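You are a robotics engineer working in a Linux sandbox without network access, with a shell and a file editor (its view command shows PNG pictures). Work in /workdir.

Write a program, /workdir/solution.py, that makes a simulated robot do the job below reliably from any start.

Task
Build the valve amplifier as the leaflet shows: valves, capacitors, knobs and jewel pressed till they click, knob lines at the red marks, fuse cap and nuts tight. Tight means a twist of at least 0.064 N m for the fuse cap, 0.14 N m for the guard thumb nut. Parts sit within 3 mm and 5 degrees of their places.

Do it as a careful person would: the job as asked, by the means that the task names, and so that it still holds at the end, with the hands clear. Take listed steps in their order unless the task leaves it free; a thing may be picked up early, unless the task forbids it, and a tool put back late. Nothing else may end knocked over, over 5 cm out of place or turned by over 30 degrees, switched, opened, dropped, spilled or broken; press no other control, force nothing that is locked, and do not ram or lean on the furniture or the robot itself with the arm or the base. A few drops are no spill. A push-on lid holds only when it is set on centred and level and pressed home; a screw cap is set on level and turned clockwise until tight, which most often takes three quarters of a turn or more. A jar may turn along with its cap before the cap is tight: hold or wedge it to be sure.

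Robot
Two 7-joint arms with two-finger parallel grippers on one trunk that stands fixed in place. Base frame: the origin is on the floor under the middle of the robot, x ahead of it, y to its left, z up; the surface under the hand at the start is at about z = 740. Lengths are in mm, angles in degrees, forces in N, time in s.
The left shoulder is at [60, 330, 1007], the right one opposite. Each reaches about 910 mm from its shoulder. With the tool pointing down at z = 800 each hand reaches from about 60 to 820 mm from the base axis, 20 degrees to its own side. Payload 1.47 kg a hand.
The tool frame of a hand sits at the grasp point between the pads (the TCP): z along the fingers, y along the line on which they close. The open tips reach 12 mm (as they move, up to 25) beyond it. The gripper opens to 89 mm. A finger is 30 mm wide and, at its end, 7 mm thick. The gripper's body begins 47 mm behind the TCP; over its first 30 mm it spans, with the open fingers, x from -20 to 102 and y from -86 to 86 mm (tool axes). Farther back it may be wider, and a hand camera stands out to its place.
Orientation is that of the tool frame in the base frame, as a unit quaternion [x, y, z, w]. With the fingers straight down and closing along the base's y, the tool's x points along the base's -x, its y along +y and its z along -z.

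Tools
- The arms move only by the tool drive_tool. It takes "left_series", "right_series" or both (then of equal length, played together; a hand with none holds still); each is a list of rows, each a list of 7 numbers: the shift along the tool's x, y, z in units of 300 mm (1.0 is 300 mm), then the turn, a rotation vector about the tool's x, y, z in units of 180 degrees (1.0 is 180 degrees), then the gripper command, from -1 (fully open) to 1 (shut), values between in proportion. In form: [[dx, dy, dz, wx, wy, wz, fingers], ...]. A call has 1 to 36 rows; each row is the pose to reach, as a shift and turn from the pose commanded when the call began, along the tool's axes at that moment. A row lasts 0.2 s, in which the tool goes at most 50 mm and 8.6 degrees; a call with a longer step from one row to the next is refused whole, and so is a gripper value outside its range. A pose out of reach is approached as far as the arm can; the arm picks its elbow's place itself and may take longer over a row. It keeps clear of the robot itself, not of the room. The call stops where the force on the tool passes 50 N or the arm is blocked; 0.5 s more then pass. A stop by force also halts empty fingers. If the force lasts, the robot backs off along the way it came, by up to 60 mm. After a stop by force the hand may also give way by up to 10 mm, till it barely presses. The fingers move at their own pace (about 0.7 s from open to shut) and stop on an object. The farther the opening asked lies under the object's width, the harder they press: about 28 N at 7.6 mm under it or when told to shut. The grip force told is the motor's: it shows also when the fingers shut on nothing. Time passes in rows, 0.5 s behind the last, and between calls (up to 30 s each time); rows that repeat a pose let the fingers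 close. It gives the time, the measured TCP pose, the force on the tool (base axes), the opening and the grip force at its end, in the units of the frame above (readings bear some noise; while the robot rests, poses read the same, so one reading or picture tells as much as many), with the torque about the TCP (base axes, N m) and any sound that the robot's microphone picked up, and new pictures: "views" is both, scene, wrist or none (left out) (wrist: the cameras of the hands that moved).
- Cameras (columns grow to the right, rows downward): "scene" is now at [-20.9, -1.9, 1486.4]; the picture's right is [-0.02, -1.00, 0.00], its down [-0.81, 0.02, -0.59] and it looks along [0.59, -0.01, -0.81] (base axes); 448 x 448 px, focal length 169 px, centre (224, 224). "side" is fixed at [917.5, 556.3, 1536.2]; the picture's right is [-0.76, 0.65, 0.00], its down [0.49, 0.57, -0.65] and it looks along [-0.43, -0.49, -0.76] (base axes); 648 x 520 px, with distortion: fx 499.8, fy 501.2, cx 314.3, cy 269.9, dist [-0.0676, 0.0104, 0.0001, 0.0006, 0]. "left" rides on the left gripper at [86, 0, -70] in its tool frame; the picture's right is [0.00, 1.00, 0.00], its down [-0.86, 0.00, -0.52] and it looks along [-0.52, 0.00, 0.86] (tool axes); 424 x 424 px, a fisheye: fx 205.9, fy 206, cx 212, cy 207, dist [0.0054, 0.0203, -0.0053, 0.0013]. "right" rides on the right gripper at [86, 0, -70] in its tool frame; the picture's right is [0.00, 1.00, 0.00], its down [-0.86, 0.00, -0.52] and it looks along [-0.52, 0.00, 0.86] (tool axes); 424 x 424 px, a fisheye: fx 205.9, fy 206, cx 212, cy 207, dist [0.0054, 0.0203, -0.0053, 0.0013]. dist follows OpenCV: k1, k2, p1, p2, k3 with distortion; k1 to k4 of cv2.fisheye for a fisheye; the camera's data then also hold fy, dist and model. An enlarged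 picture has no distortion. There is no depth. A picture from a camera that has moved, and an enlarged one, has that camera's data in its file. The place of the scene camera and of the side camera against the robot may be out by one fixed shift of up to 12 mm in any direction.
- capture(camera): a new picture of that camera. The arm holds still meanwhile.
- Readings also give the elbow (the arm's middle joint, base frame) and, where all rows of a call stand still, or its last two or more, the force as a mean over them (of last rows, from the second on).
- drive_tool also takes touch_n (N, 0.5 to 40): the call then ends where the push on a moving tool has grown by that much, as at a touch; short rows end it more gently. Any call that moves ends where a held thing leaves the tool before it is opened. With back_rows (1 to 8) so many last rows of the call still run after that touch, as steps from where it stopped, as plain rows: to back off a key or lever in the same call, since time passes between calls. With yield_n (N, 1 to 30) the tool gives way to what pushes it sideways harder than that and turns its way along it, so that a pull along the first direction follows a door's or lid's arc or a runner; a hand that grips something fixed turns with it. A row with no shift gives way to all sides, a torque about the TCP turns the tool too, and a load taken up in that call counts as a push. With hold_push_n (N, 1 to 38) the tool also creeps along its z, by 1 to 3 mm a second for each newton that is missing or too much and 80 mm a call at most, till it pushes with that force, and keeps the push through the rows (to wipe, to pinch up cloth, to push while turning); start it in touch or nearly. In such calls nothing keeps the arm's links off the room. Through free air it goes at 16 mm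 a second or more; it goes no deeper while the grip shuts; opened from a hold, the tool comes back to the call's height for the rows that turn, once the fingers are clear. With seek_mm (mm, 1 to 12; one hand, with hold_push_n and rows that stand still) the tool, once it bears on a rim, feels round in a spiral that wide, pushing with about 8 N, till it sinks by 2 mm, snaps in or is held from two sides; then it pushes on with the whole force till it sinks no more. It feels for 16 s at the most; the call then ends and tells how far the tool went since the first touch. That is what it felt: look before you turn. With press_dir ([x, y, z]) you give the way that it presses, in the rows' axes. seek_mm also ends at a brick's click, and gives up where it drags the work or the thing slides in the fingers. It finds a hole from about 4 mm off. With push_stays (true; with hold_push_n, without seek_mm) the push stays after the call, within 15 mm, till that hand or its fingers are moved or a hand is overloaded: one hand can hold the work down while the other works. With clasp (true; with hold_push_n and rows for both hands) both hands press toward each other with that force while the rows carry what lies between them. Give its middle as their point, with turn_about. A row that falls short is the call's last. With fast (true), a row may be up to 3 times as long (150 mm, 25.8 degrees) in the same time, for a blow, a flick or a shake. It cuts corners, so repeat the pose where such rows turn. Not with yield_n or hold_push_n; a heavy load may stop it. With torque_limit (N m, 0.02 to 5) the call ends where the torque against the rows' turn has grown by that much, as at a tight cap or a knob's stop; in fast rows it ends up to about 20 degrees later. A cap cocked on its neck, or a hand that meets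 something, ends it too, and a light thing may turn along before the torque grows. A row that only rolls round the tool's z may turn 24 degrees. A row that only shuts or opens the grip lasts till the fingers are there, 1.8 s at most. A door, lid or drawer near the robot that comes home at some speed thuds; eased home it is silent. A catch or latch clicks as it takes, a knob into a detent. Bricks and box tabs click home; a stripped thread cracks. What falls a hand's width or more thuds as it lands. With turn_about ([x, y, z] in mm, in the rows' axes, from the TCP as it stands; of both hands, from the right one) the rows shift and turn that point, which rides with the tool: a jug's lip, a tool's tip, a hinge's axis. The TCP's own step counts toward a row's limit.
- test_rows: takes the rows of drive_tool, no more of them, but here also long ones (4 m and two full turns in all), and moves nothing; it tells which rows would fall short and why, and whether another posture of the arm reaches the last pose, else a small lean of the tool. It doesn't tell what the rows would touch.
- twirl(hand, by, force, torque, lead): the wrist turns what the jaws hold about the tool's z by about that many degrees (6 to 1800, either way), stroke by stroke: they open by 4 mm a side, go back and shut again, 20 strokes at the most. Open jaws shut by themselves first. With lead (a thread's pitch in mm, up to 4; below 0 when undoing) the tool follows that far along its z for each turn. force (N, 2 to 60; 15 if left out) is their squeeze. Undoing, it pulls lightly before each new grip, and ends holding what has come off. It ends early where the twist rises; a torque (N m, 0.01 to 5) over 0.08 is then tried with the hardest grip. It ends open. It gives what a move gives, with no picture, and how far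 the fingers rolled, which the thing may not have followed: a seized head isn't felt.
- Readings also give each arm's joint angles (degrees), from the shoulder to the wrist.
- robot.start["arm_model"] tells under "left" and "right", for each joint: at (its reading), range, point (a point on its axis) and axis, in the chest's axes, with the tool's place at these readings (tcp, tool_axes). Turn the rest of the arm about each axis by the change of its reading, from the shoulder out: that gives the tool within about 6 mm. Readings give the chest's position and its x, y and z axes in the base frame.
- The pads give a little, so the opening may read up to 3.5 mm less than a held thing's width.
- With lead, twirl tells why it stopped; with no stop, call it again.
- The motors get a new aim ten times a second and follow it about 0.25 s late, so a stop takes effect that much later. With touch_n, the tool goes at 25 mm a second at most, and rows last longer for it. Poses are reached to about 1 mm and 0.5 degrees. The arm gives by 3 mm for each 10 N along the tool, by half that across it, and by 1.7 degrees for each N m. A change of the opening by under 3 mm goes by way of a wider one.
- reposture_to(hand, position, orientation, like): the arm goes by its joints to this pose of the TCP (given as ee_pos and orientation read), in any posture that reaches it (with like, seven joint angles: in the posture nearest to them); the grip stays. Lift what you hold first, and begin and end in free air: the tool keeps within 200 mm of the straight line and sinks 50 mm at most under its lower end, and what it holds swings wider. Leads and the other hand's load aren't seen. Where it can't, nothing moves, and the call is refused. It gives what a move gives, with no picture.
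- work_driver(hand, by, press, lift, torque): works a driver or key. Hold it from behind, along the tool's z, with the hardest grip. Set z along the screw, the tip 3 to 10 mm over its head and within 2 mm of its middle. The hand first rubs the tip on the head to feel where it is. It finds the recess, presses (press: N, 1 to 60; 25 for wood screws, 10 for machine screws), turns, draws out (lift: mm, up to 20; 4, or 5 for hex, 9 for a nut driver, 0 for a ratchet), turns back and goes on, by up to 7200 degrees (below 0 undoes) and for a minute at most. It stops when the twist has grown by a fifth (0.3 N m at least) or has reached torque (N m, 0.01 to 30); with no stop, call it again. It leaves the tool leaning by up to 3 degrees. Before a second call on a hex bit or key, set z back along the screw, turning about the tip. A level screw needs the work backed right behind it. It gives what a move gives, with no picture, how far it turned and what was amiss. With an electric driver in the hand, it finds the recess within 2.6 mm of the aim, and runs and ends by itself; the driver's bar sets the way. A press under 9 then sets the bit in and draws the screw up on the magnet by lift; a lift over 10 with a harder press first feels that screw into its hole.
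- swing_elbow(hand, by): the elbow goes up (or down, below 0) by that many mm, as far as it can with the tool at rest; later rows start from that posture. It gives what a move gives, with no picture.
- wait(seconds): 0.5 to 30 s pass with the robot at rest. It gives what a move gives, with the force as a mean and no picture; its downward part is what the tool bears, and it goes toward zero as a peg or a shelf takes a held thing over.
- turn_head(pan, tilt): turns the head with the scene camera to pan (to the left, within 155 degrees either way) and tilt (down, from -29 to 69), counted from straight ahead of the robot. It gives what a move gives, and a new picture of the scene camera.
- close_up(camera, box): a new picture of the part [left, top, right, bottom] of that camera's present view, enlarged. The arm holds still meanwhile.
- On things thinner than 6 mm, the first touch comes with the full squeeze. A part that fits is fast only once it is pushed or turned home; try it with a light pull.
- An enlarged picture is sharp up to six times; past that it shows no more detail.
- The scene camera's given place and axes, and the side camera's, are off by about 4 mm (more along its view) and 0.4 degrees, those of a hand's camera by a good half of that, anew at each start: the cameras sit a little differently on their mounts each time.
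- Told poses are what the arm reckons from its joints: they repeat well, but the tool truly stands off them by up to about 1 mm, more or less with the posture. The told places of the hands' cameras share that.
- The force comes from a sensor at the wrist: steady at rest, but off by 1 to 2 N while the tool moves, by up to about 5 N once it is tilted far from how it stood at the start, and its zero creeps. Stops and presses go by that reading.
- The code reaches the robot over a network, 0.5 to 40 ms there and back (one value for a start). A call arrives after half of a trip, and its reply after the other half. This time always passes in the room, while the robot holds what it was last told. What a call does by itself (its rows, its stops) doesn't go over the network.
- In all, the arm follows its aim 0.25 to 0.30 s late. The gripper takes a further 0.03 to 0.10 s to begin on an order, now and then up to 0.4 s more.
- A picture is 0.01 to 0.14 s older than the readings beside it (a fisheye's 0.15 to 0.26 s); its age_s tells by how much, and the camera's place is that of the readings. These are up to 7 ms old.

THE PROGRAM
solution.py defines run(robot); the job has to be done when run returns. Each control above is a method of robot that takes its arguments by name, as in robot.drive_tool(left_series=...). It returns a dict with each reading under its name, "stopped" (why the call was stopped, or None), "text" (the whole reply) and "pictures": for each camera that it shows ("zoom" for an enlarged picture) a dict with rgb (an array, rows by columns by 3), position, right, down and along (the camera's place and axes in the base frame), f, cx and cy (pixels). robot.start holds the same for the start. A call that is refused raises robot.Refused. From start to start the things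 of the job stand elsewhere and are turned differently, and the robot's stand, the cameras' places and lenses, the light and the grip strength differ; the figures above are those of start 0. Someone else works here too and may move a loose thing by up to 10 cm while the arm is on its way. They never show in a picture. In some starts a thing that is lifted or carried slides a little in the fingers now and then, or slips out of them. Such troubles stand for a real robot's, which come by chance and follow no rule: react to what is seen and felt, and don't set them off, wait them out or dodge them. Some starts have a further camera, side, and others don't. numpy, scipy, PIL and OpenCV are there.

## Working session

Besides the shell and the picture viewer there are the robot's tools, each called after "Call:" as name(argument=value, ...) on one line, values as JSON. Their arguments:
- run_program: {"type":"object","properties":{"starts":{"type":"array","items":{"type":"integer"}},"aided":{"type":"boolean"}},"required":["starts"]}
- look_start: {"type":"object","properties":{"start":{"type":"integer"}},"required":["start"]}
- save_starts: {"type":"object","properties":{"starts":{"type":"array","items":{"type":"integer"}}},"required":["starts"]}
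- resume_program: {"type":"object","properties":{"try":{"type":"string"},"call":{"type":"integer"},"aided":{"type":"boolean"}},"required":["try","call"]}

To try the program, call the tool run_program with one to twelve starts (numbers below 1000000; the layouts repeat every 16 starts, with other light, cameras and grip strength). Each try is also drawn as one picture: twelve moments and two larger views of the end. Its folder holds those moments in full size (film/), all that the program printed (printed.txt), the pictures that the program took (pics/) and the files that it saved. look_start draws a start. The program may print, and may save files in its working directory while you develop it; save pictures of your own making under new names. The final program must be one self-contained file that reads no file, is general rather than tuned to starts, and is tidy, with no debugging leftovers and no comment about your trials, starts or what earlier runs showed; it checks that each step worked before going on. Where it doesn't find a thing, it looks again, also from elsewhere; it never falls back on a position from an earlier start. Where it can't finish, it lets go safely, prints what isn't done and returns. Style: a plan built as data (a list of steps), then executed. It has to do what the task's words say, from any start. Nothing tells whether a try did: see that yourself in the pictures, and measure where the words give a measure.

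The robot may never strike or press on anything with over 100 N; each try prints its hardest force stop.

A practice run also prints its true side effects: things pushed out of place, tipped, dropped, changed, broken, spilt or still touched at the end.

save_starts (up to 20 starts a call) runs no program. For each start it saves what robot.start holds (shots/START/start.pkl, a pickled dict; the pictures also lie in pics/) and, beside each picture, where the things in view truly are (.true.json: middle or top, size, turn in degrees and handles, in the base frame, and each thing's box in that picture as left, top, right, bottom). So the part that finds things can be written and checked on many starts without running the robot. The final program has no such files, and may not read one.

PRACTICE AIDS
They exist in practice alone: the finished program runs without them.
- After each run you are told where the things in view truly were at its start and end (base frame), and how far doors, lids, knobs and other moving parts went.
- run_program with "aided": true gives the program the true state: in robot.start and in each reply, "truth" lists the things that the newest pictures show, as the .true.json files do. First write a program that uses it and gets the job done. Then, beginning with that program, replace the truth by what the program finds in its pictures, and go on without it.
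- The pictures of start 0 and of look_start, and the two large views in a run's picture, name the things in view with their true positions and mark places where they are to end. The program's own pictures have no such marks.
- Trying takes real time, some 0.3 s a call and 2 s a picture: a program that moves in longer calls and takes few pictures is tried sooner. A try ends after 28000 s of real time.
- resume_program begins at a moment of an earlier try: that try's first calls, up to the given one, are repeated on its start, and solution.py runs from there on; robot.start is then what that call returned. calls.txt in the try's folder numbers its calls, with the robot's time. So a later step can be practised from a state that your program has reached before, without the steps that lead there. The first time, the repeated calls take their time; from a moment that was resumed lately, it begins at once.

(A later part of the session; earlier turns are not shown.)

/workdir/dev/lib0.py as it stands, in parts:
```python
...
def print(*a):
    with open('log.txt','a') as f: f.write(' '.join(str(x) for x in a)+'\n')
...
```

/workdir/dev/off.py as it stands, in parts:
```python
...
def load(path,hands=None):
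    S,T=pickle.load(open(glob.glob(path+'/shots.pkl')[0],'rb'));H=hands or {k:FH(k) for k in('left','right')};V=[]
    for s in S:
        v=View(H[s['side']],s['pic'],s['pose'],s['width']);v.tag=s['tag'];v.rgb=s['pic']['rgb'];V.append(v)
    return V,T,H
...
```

View /workdir/v/show.png

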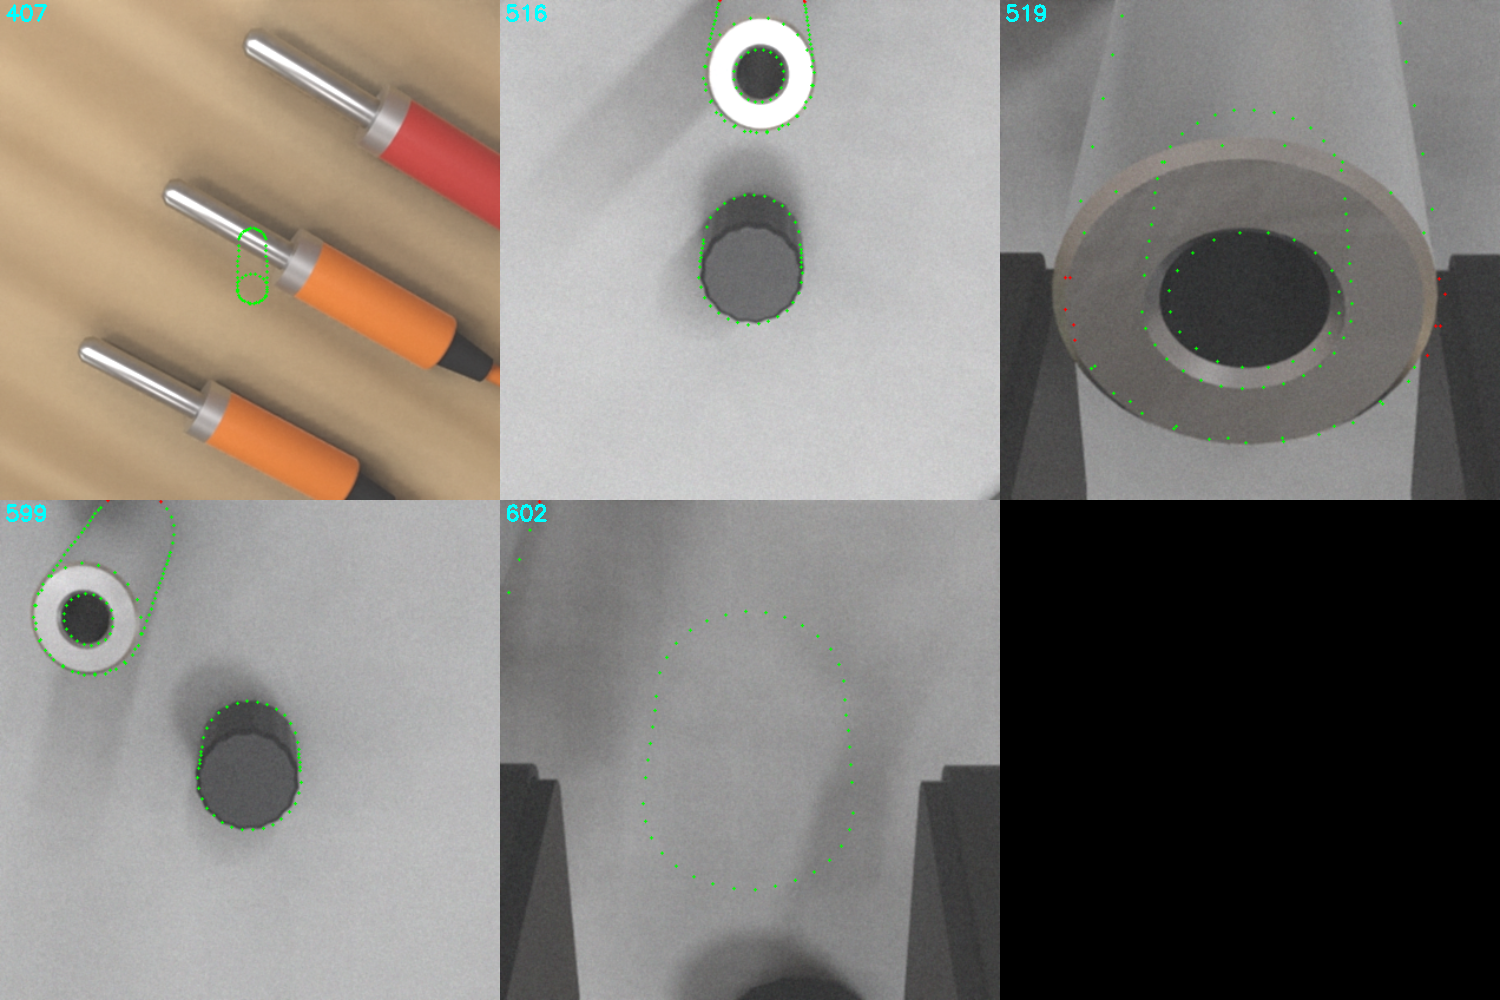

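View /workdir/runs/020_start36/film.png

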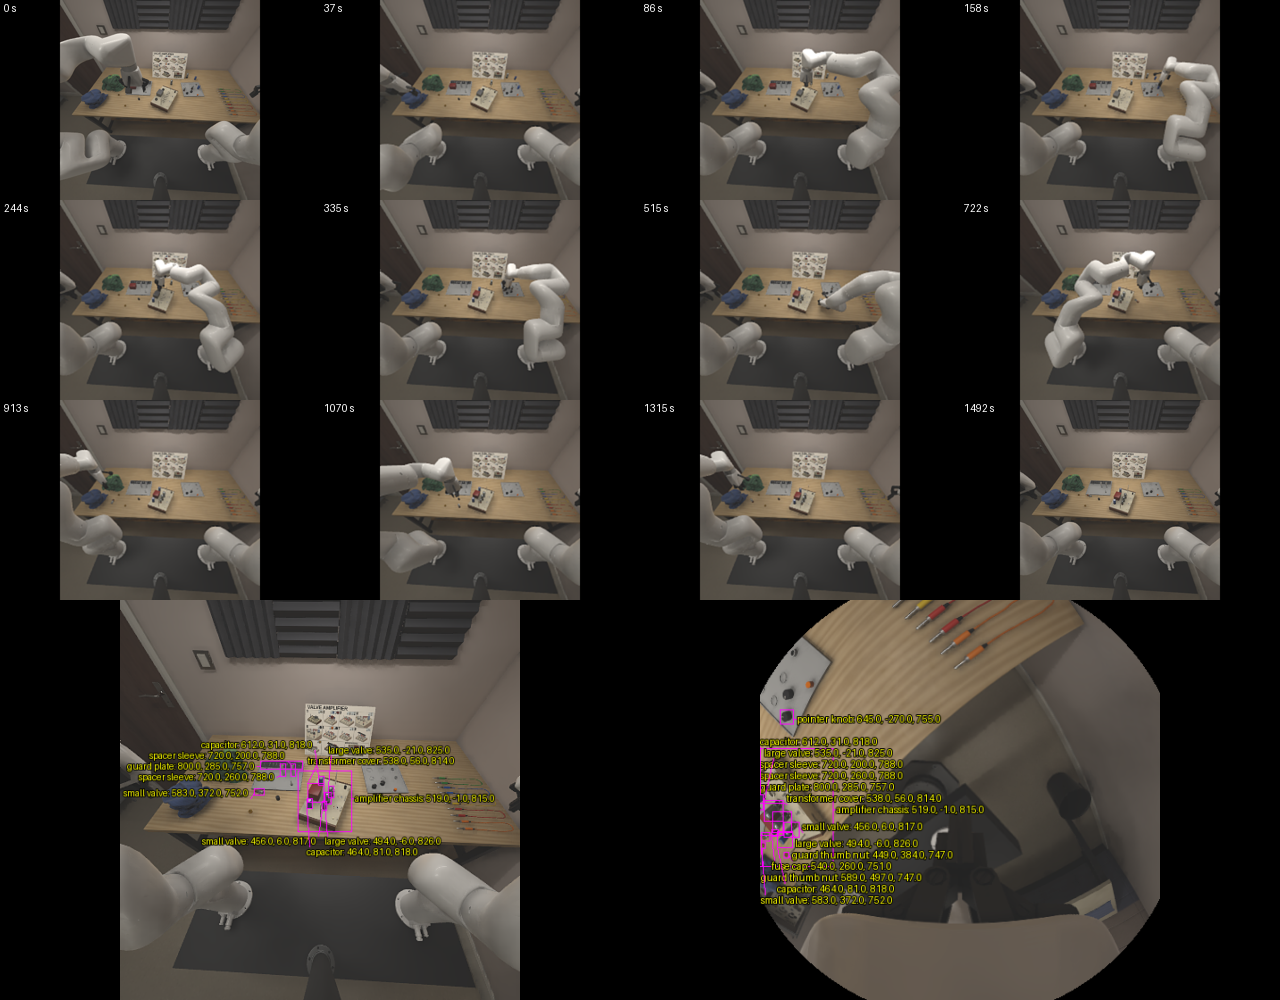

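```bash
cd /workdir && ls runs | tr '\n' ' '; echo; grep -l -E 'held thing left|slipped' runs/*/log.txt; for f in runs/018_start28/log.txt; do grep -n -E 'slipped|held thing|TROUBLE|^found|thud' $f | tail -n +18 | cut -c1-150 | head -20; done; cat runs/018_start28/printed.txt | head
```

```text
002_start0 003_start0 004_start0 005_start0 006_start0 007_start0 008_start3 009_start17 009_start20 010_start27 011_start16 011_start17 011_start18 011_start19 011_start20 011_start21 011_start22 011_start23 012_start24 012_start25 012_start26 012_start27 012_start28 012_start29 012_start30 012_start31 013_start16 013_start28 014_start0 015_start0 016_start27 017_start27 018_start17 018_start20 018_start27 018_start28 019_start0 020_start32 020_start33 020_start34 020_start35 020_start36 020_start37 
runs/006_start0/log.txt
runs/018_start17/log.txt
runs/018_start28/log.txt
runs/020_start36/log.txt
600:TROUBLE the large valve does not go home
681:TROUBLE the large valve does not go home
812:TROUBLE the large valve slipped out of the fingers
813:   #544 716.8 r drive 4  p[ 439.5 -171.1  800.6] F[-1.7  0.5  0.9] M[-0.18 -0.08 -0.16] w0.0 q7=42 stopped in row 1 (right hand): the held thing l
832:found large valve 0.66 [ 453.38 -153.92  753.52] lying
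852:TROUBLE the fingers shut to 0.0 mm instead of 28 mm
859:TROUBLE the large valve is not where it was seen
877:found large valve 0.67 [ 373.36 -175.97  753.51] lying
1077:TROUBLE the small valve does not go into its seat
1170:TROUBLE the small valve does not go home
1574:TROUBLE the fuse cap does not get tight
1576:   #987 1274.7 l drive 3  p[491.6 117.4 985.8] F[ 0.2 -0.1 -0.9] M[ 0.01  0.01 -0.01] w0.0 q7=75 stopped in row 3 (left hand): the held thing lef
1610:    raise Trouble(f'the {self.load.kind.name} slipped out of the fingers')
1611:<run_path>.Trouble: the fuse cap slipped out of the fingers
large valve: the large valve does not go home
large valve: the large valve does not go home
large valve: the large valve slipped out of the fingers
large valve: the fingers shut to 0.0 mm instead of 28 mm
large valve: the large valve is not where it was seen
small valve: the small valve does not go into its seat
small valve: the small valve does not go home
fuse cap: the fuse cap does not get tight
n.py", line 258, in rise
    self.move(goal)
```

```bash
cd /workdir && for d in runs/01[3-9]_* runs/020_*; do [ -f $d/log.txt ] && echo "$d lifts $(grep -c '^transfer' $d/log.txt) slips $(grep -c 'TROUBLE.*slip' $d/log.txt) notwhere $(grep -c 'TROUBLE.*not where' $d/log.txt)"; done; python3 - <<'E'
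import pickle,glob
for n in (877,1011,613):
    fs=sorted(glob.glob('/workdir/runs/020_start36/shots/*.pkl'))
    for f in fs:
        k=int(f[-8:-4])
        if n<k<n+80:
            s=pickle.load(open(f,'rb'))
            t=[t for t in s['truth'] or [] if t['name'].endswith('small valve') and t['centre'][2]<790]
            if t: print(n,k,{a:b for a,b in t[0].items() if a in('centre','tilt','yaw')});break
E
```

```text
runs/014_start0 lifts 9 slips 0 notwhere 0
runs/015_start0 lifts 9 slips 0 notwhere 0
runs/016_start27 lifts 0 slips 0 notwhere 0
runs/017_start27 lifts 0 slips 0 notwhere 0
runs/018_start17 lifts 11 slips 0 notwhere 0
runs/018_start20 lifts 6 slips 0 notwhere 9
runs/018_start27 lifts 3 slips 0 notwhere 1
runs/018_start28 lifts 21 slips 1 notwhere 1
runs/019_start0 lifts 0 slips 0 notwhere 0
runs/020_start32 lifts 17 slips 0 notwhere 1
runs/020_start33 lifts 19 slips 0 notwhere 0
runs/020_start34 lifts 25 slips 0 notwhere 1
runs/020_start35 lifts 16 slips 0 notwhere 6
runs/020_start36 lifts 20 slips 3 notwhere 1
runs/020_start37 lifts 22 slips 0 notwhere 3
877 881 {'centre': [528.0, 142.0, 751.0], 'yaw': 49.0, 'tilt': 91}
1011 1017 {'centre': [583.0, 372.0, 752.0], 'yaw': 164.0, 'tilt': 91}
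613 617 {'centre': [481.0, 293.0, 749.0], 'yaw': 78.0, 'tilt': 92}
```

```bash
cd /workdir && for s in 33 34 37; do f=runs/020_start$s/log.txt; grep -E '^STATE (8|9|15|16|98) ' $f | tr '\n' ';'; echo; grep -E '^(twist|room|seated|entered)' $f | awk '/^room/{print; on=1} /^twist/{a[n++]=$0} /^seated/{if(on){for(i=n-5;i<n;i++)print "   ",a[i]; print "   n="n; n=0; on=0}}' | cut -c1-80; done | head -70
```

```text
STATE 8 call 463 wall 723;STATE 9 call 537 wall 862;STATE 15 call 748 wall 1110;STATE 16 call 988 wall 1743;STATE 98 call 1164 wall 2219;
room 100 10
    twist -100 0.004 63.1 [ 1.3 -1.9  0.4] 880.0
    twist -84 0.064 63.0 [ 0.6 -2.8  0.4] 880.0
    twist -81 0.024 63.0 [ 0.1 -1.1  0.8] 880.0
    twist -78 0.114 63.0 [ 0.8 -1.5  0.4] 880.0
    twist -75 0.144 63.0 [-1.1  0.5  0.8] 880.0
   n=21
room 80 90
    twist -37 0.127 137.5 [ 0.2 -1.1  0.6] 2720.0
    twist -34 0.157 137.5 [ 0.2 -0.9  0.8] 2720.0
    twist -31 0.067 137.5 [ 0.  -1.5  0.5] 2720.0
    twist -16 -0.083 137.1 [-0.6 -0.4  0.7] 2720.0
    twist -14 0.247 137.0 [-0.3 -1.6  0.2] 2720.0
   n=163
room 80 90
    twist -77 -0.008 137.9 [-0.1 -0.4  0.6] 2550.0
    twist -74 0.112 137.8 [-0.9 -0.6  0.6] 2550.0
    twist -71 0.122 137.9 [ 0.3 -1.7  0.7] 2550.0
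    twist -69 0.172 137.8 [-0.8 -0.2  0.9] 2550.0
    twist -66 0.222 137.8 [-1.  -0.6  0.8] 2550.0
   n=103
STATE 8 call 799 wall 1078;STATE 9 call 867 wall 1250;STATE 15 call 1074 wall 1515;STATE 16 call 1349 wall 2231;STATE 98 call 1525 wall 2667;
room 50 70
    twist -50 0.001 63.0 [0.  1.2 0. ] 840.0
    twist -47 0.011 62.9 [ 0.6 -0.5  0.3] 840.0
    twist -44 0.081 62.9 [-0.2  0.3  1. ] 840.0
    twist -41 0.101 62.9 [ 0.6 -0.3  0.2] 840.0
    twist -38 0.121 62.9 [ 0.8 -0.2  0. ] 840.0
   n=19
room 80 90
    twist -8 0.08 136.9 [ 0.5 -0.3  0.3] 2890.0
    twist 2 -0.16 136.7 [0.5 0.1 0.7] 2890.0
    twist 5 0.18 136.7 [ 0.4 -0.5  0. ] 2890.0
    twist 7 0.19 136.7 [ 1.  -0.4  0.1] 2890.0
    twist 11 0.22 136.6 [0.4 0.  0.3] 2890.0
   n=196
room 80 90
    twist 35 0.094 136.2 [ 0.4 -0.4  0.1] 2380.0
    twist 38 0.044 136.2 [ 0.9 -0.6  0.1] 2380.0
    twist 54 -0.076 135.8 [-0.5 -0.4  0.6] 2380.0
    twist 56 0.174 135.6 [ 0.1 -0.8  0.6] 2380.0
    twist 59 0.244 135.6 [ 0.7 -0.4  0.1] 2380.0
   n=84
STATE 8 call 512 wall 709;STATE 9 call 767 wall 1016;STATE 15 call 1058 wall 1360;STATE 16 call 1198 wall 1721;STATE 98 call 1315 wall 2058;
room 110 10
    twist 10 -0.008 61.9 [-3.6 -1.   3.3] 720.0
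    twist -110 0.003 63.4 [-1.1 -2.3  0.5] 840.0
    twist -44 0.003 63.0 [-0.1 -0.2 -0.3] 840.0
    twist -41 0.093 63.0 [ 0.3  0.1 -0.4] 840.0
    twist -38 0.123 63.0 [-1.5 -0.6  0.6] 840.0
   n=18
room 80 90
    twist 13 0.037 138.1 [-0.2 -0.6  0.4] 2210.0
    twist 16 0.017 138.1 [-0.1 -0.7  0.3] 2210.0
    twist 20 -0.173 138.2 [ 1.  -0.5  0.4] 2210.0
    twist 23 0.157 138.2 [ 0.2 -0.5  0.3] 2210.0
    twist 26 0.227 138.2 [ 0.5 -1.4  0.3] 2210.0
   n=48
room 80 90
    twist 24 0.11 137.1 [ 0.6 -0.9  0.4] 2210.0
    twist 36 -0.16 137.0 [-0.3  0.   1.5] 2210.0
    twist 38 0.16 137.0 [-1.3  0.5  1.3] 2210.0
    twist 41 0.18 137.0 [ 0.1 -0.8  0.4] 2210.0
    twist 44 0.23 137.0 [ 0.1 -0.8  0.4] 2210.0
   n=48
```

```bash
cd /workdir && f=runs/020_start33/log.txt; a=$(grep -n '^room' $f | sed -n 2p | cut -d: -f1); sed -n "$((a-6)),$((a+22))p" $f | cut -c1-165 | sed -E 's/ q=\[[^]]*\]//; s/  +/ /g'; grep -E '^found guard' runs/020_start32/log.txt | head -4
```

```text
 sink 144.9 [-1.4 2. 0.4]
 #773 1002.4 l drive 2 p[515.7 144.8 913.9] F[0.8 1.2 2.2] M[ 0.09 -0.08 0.01] w19.6 
 sink 144.0 [1.4 1.5 2.6]
 #774 1003.4 l drive 2 p[515.7 144.8 913.9] F[-1.3 1.5 4.2] M[ 0.07 -0.11 0.02] w19.6 
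 sink 144.0 [-0.7 1.8 4.6]
entered [0.01 0.53 6. ]
room 80 90
twist 0 0.0 144.0 [-1.3 1.5 4.2] 0.0
 #775 1007.6 l drive 18 {'torque_limit': 0.11, 'hold_push_n': 3} p[515.1 144.4 913.7] F[-2.1 1.2 1.7] M[ 0.08 -0.05 0.03] w19.6 
twist 90 0.01 143.8 [-2.1 1.2 1.7] 0.0
 #776 1008.7 l drive 2 p[515.6 144.8 913.7] F[-0.3 -0.7 0.1] M[ 0.1 -0.07 0.03] w29.6 
 #777 1014.1 l drive 24 p[515.6 145. 909.6] F[-0.6 -0.7 0. ] M[ 0.12 -0.1 0.03] w29.6 
 #778 1015.0 l drive 2 p[515.5 144.9 907.9] F[-0.6 -0.5 -0.1] M[ 0.08 -0.11 0.04] w29.6 
 #779 1016.2 l drive 2 p[515.3 145.1 907.8] F[-1.2 0.2 0.3] M[ 0.07 -0.05 0.04] w19.6 
twist -80 0.013 137.9 [-1.2 0.2 0.3] 170.0
 #780 1023.0 l drive 31 {'torque_limit': 0.11, 'hold_push_n': 3} p[515.2 144.4 907.4] F[-1.3 0.4 2.6] M[ 0.02 -0.22 0.03] w19.6 
twist 90 0.003 137.5 [-1.3 0.4 2.6] 170.0
 #781 1024.1 l drive 2 p[515.2 144.5 906.4] F[-0.1 -0.4 0.6] M[ 0.08 -0.04 0.03] w29.6 
 #782 1029.5 l drive 24 p[515.8 145.4 909. ] F[-0.4 -0.6 0.5] M[ 0.09 -0.07 0.03] w29.6 
 #783 1030.5 l drive 2 p[515.5 145.5 908.3] F[-0.1 -1. 0.1] M[ 0.16 -0.03 0.03] w29.6 
 #784 1031.6 l drive 2 p[515.6 145.5 908.3] F[ 0.3 -1. 0.3] M[ 0.11 -0.05 0.04] w20.0 
twist -80 0.012 138.4 [ 0.3 -1. 0.3] 340.0
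 #785 1038.4 l drive 31 {'torque_limit': 0.11, 'hold_push_n': 3} p[515. 144.5 907.6] F[ 0.2 -3.3 2.8] M[ 0.11 -0.01 0.05] w20.0 
twist 90 0.022 137.7 [ 0.2 -3.3 2.8] 340.0
 #786 1039.5 l drive 2 p[515.6 145.2 906.6] F[-0.1 -0.5 0.1] M[ 0.08 -0.04 0.03] w29.6 
 #787 1044.9 l drive 24 p[515.3 145. 910.3] F[-0.2 -0.6 0.2] M[ 0.09 -0.04 0.03] w29.6 
 #788 1045.9 l drive 2 p[515.4 145.3 908.2] F[-0.2 -0.5 0.4] M[ 0.09 -0.05 0.03] w29.6 
 #789 1047.0 l drive 2 p[515.5 145.2 908.3] F[-0.1 -1.1 0.3] M[ 0.11 -0.12 0.02] w19.6 
twist -80 -0.009 138.4 [-0.1 -1.1 0.3] 510.0
found guard plate 0.69 [699.75 285.5  757.11] up
found guard plate 0.3 [ 791.58 -122.16  756.97] up
found guard plate 0.29 [ 791.56 -122.14  756.95] up
found guard plate 0.3 [ 791.54 -122.31  756.97] up
```

```bash
cd /workdir && f=runs/020_start34/log.txt; a=$(grep -n '^room' $f | sed -n 2p | cut -d: -f1); b=$(grep -n '^STATE 16' $f | cut -d: -f1); sed -n "$a,${b}p" $f | grep '^twist' | awk '{printf "%s:%s ", $2, $3; if($2<-78) printf "\n"}' | cut -c1-420
```

```text
0:0.0 90:0.01 -80:-0.007 
90:0.013 -80:-0.022 
90:-0.002 -80:0.001 
90:0.011 -80:-0.007 
90:0.023 -80:-0.006 
90:0.014 -80:0.013 
90:0.013 -80:0.023 
90:0.003 -80:-0.007 
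90:-0.007 -80:-0.008 
90:0.022 -80:-0.008 
90:0.012 -80:0.011 
90:-0.009 -80:0.022 
90:0.012 -80:-0.009 
-32:-0.059 -29:0.061 -26:0.071 -23:0.091 -20:0.091 -18:0.091 -15:-0.109 -12:0.131 -10:0.211 -7:0.101 -3:0.111 0:0.111 3:0.061 20:-0.049 23:0.151 26:0.161 29:0.101 32:0.121 35:0.111 38:0.101 50:-0.059 53:0.151 56:0.141 59:0.111 62:0.121 65:0.101 82:-0.079 84:0.201 88:0.151 -80:0.021 
-77:0.021 -74:0.021 -71:0.091 -69:-0.099 -66:0.151 -63:0.081 -60:0.151 -57:0.131 -54:0.091 -34:-0.029 -32:0.141 -29:0.121 -26:0.121 -23:0.101 -20:0.101 -3:-0.019 0:0.131 3:0.161 6:0.111 9:0.101 12:0.081 24:-0.089 27:0.161 30:0.211 33:0.131 36:0.171 39:0.131 42:0.101 57:-0.029 60:0.141 63:0.141 66:0.091 69:0.131 72:0.121 75:0.101 87:-0.079 -80:0.021 
-77:0.101 -74:0.061 -71:0.051 -68:0.021 -65:0.111 -63:0.111 -59:0.191 -57:0.161 -54:0.101 -30:-0.049 -28:0.211 -25:0.111 -21:0.111 -18:0.131 -15:0.021 0:-0.069 3:0.141 6:0.191 9:0.111 12:0.081 15:0.071 29:0.001 31:0.121 34:0.191 38:0.131 40:0.091 44:0.111 46:0.101 62:-0.009 64:0.181 68:0.101 71:0.181 74:0.141 77:0.111 80:0.111 83:0.071 88:-0.089 -80:0.001 
-77:0.101 -74:0.081 -71:0.071 -68:0.041 -65:0.031 -62:-0.159 -59:0.111 -56:0.181 -53:0.201 -50:0.151 -47:0.131 -44:0.091 -25:-0.029 -23:0.211 -20:0.141 -16:0.071 -14:0.141 -11:0.071 4:0.081 7:0.211 10:0.191 13:0.091 16:0.131 19:0.051 32:-0.089 35:0.141 38:0.191 40:0.161 44:0.141 47:0.111 50:0.121 53:0.101 61:-0.009 64:0.181 66:0.191 70:0.171 73:0.131 76:0.161 79:0.141 82:0.081 90:0.081 -80:0.06 
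-80:-0.03 
-77:0.17 -74:0.15 -71:0.1 -68:0.1 -65:0.01 -59:-0.14 -56:0.13 -53:0.19 -50:0.16 -47:0.13 -44:0.1 -23:0.1 -20:0.12 -17:0.1 -14:0.18 -11:0.06 -8:0.08 2:-0.16 5:0.18 7:0.19 11:0.22 
```

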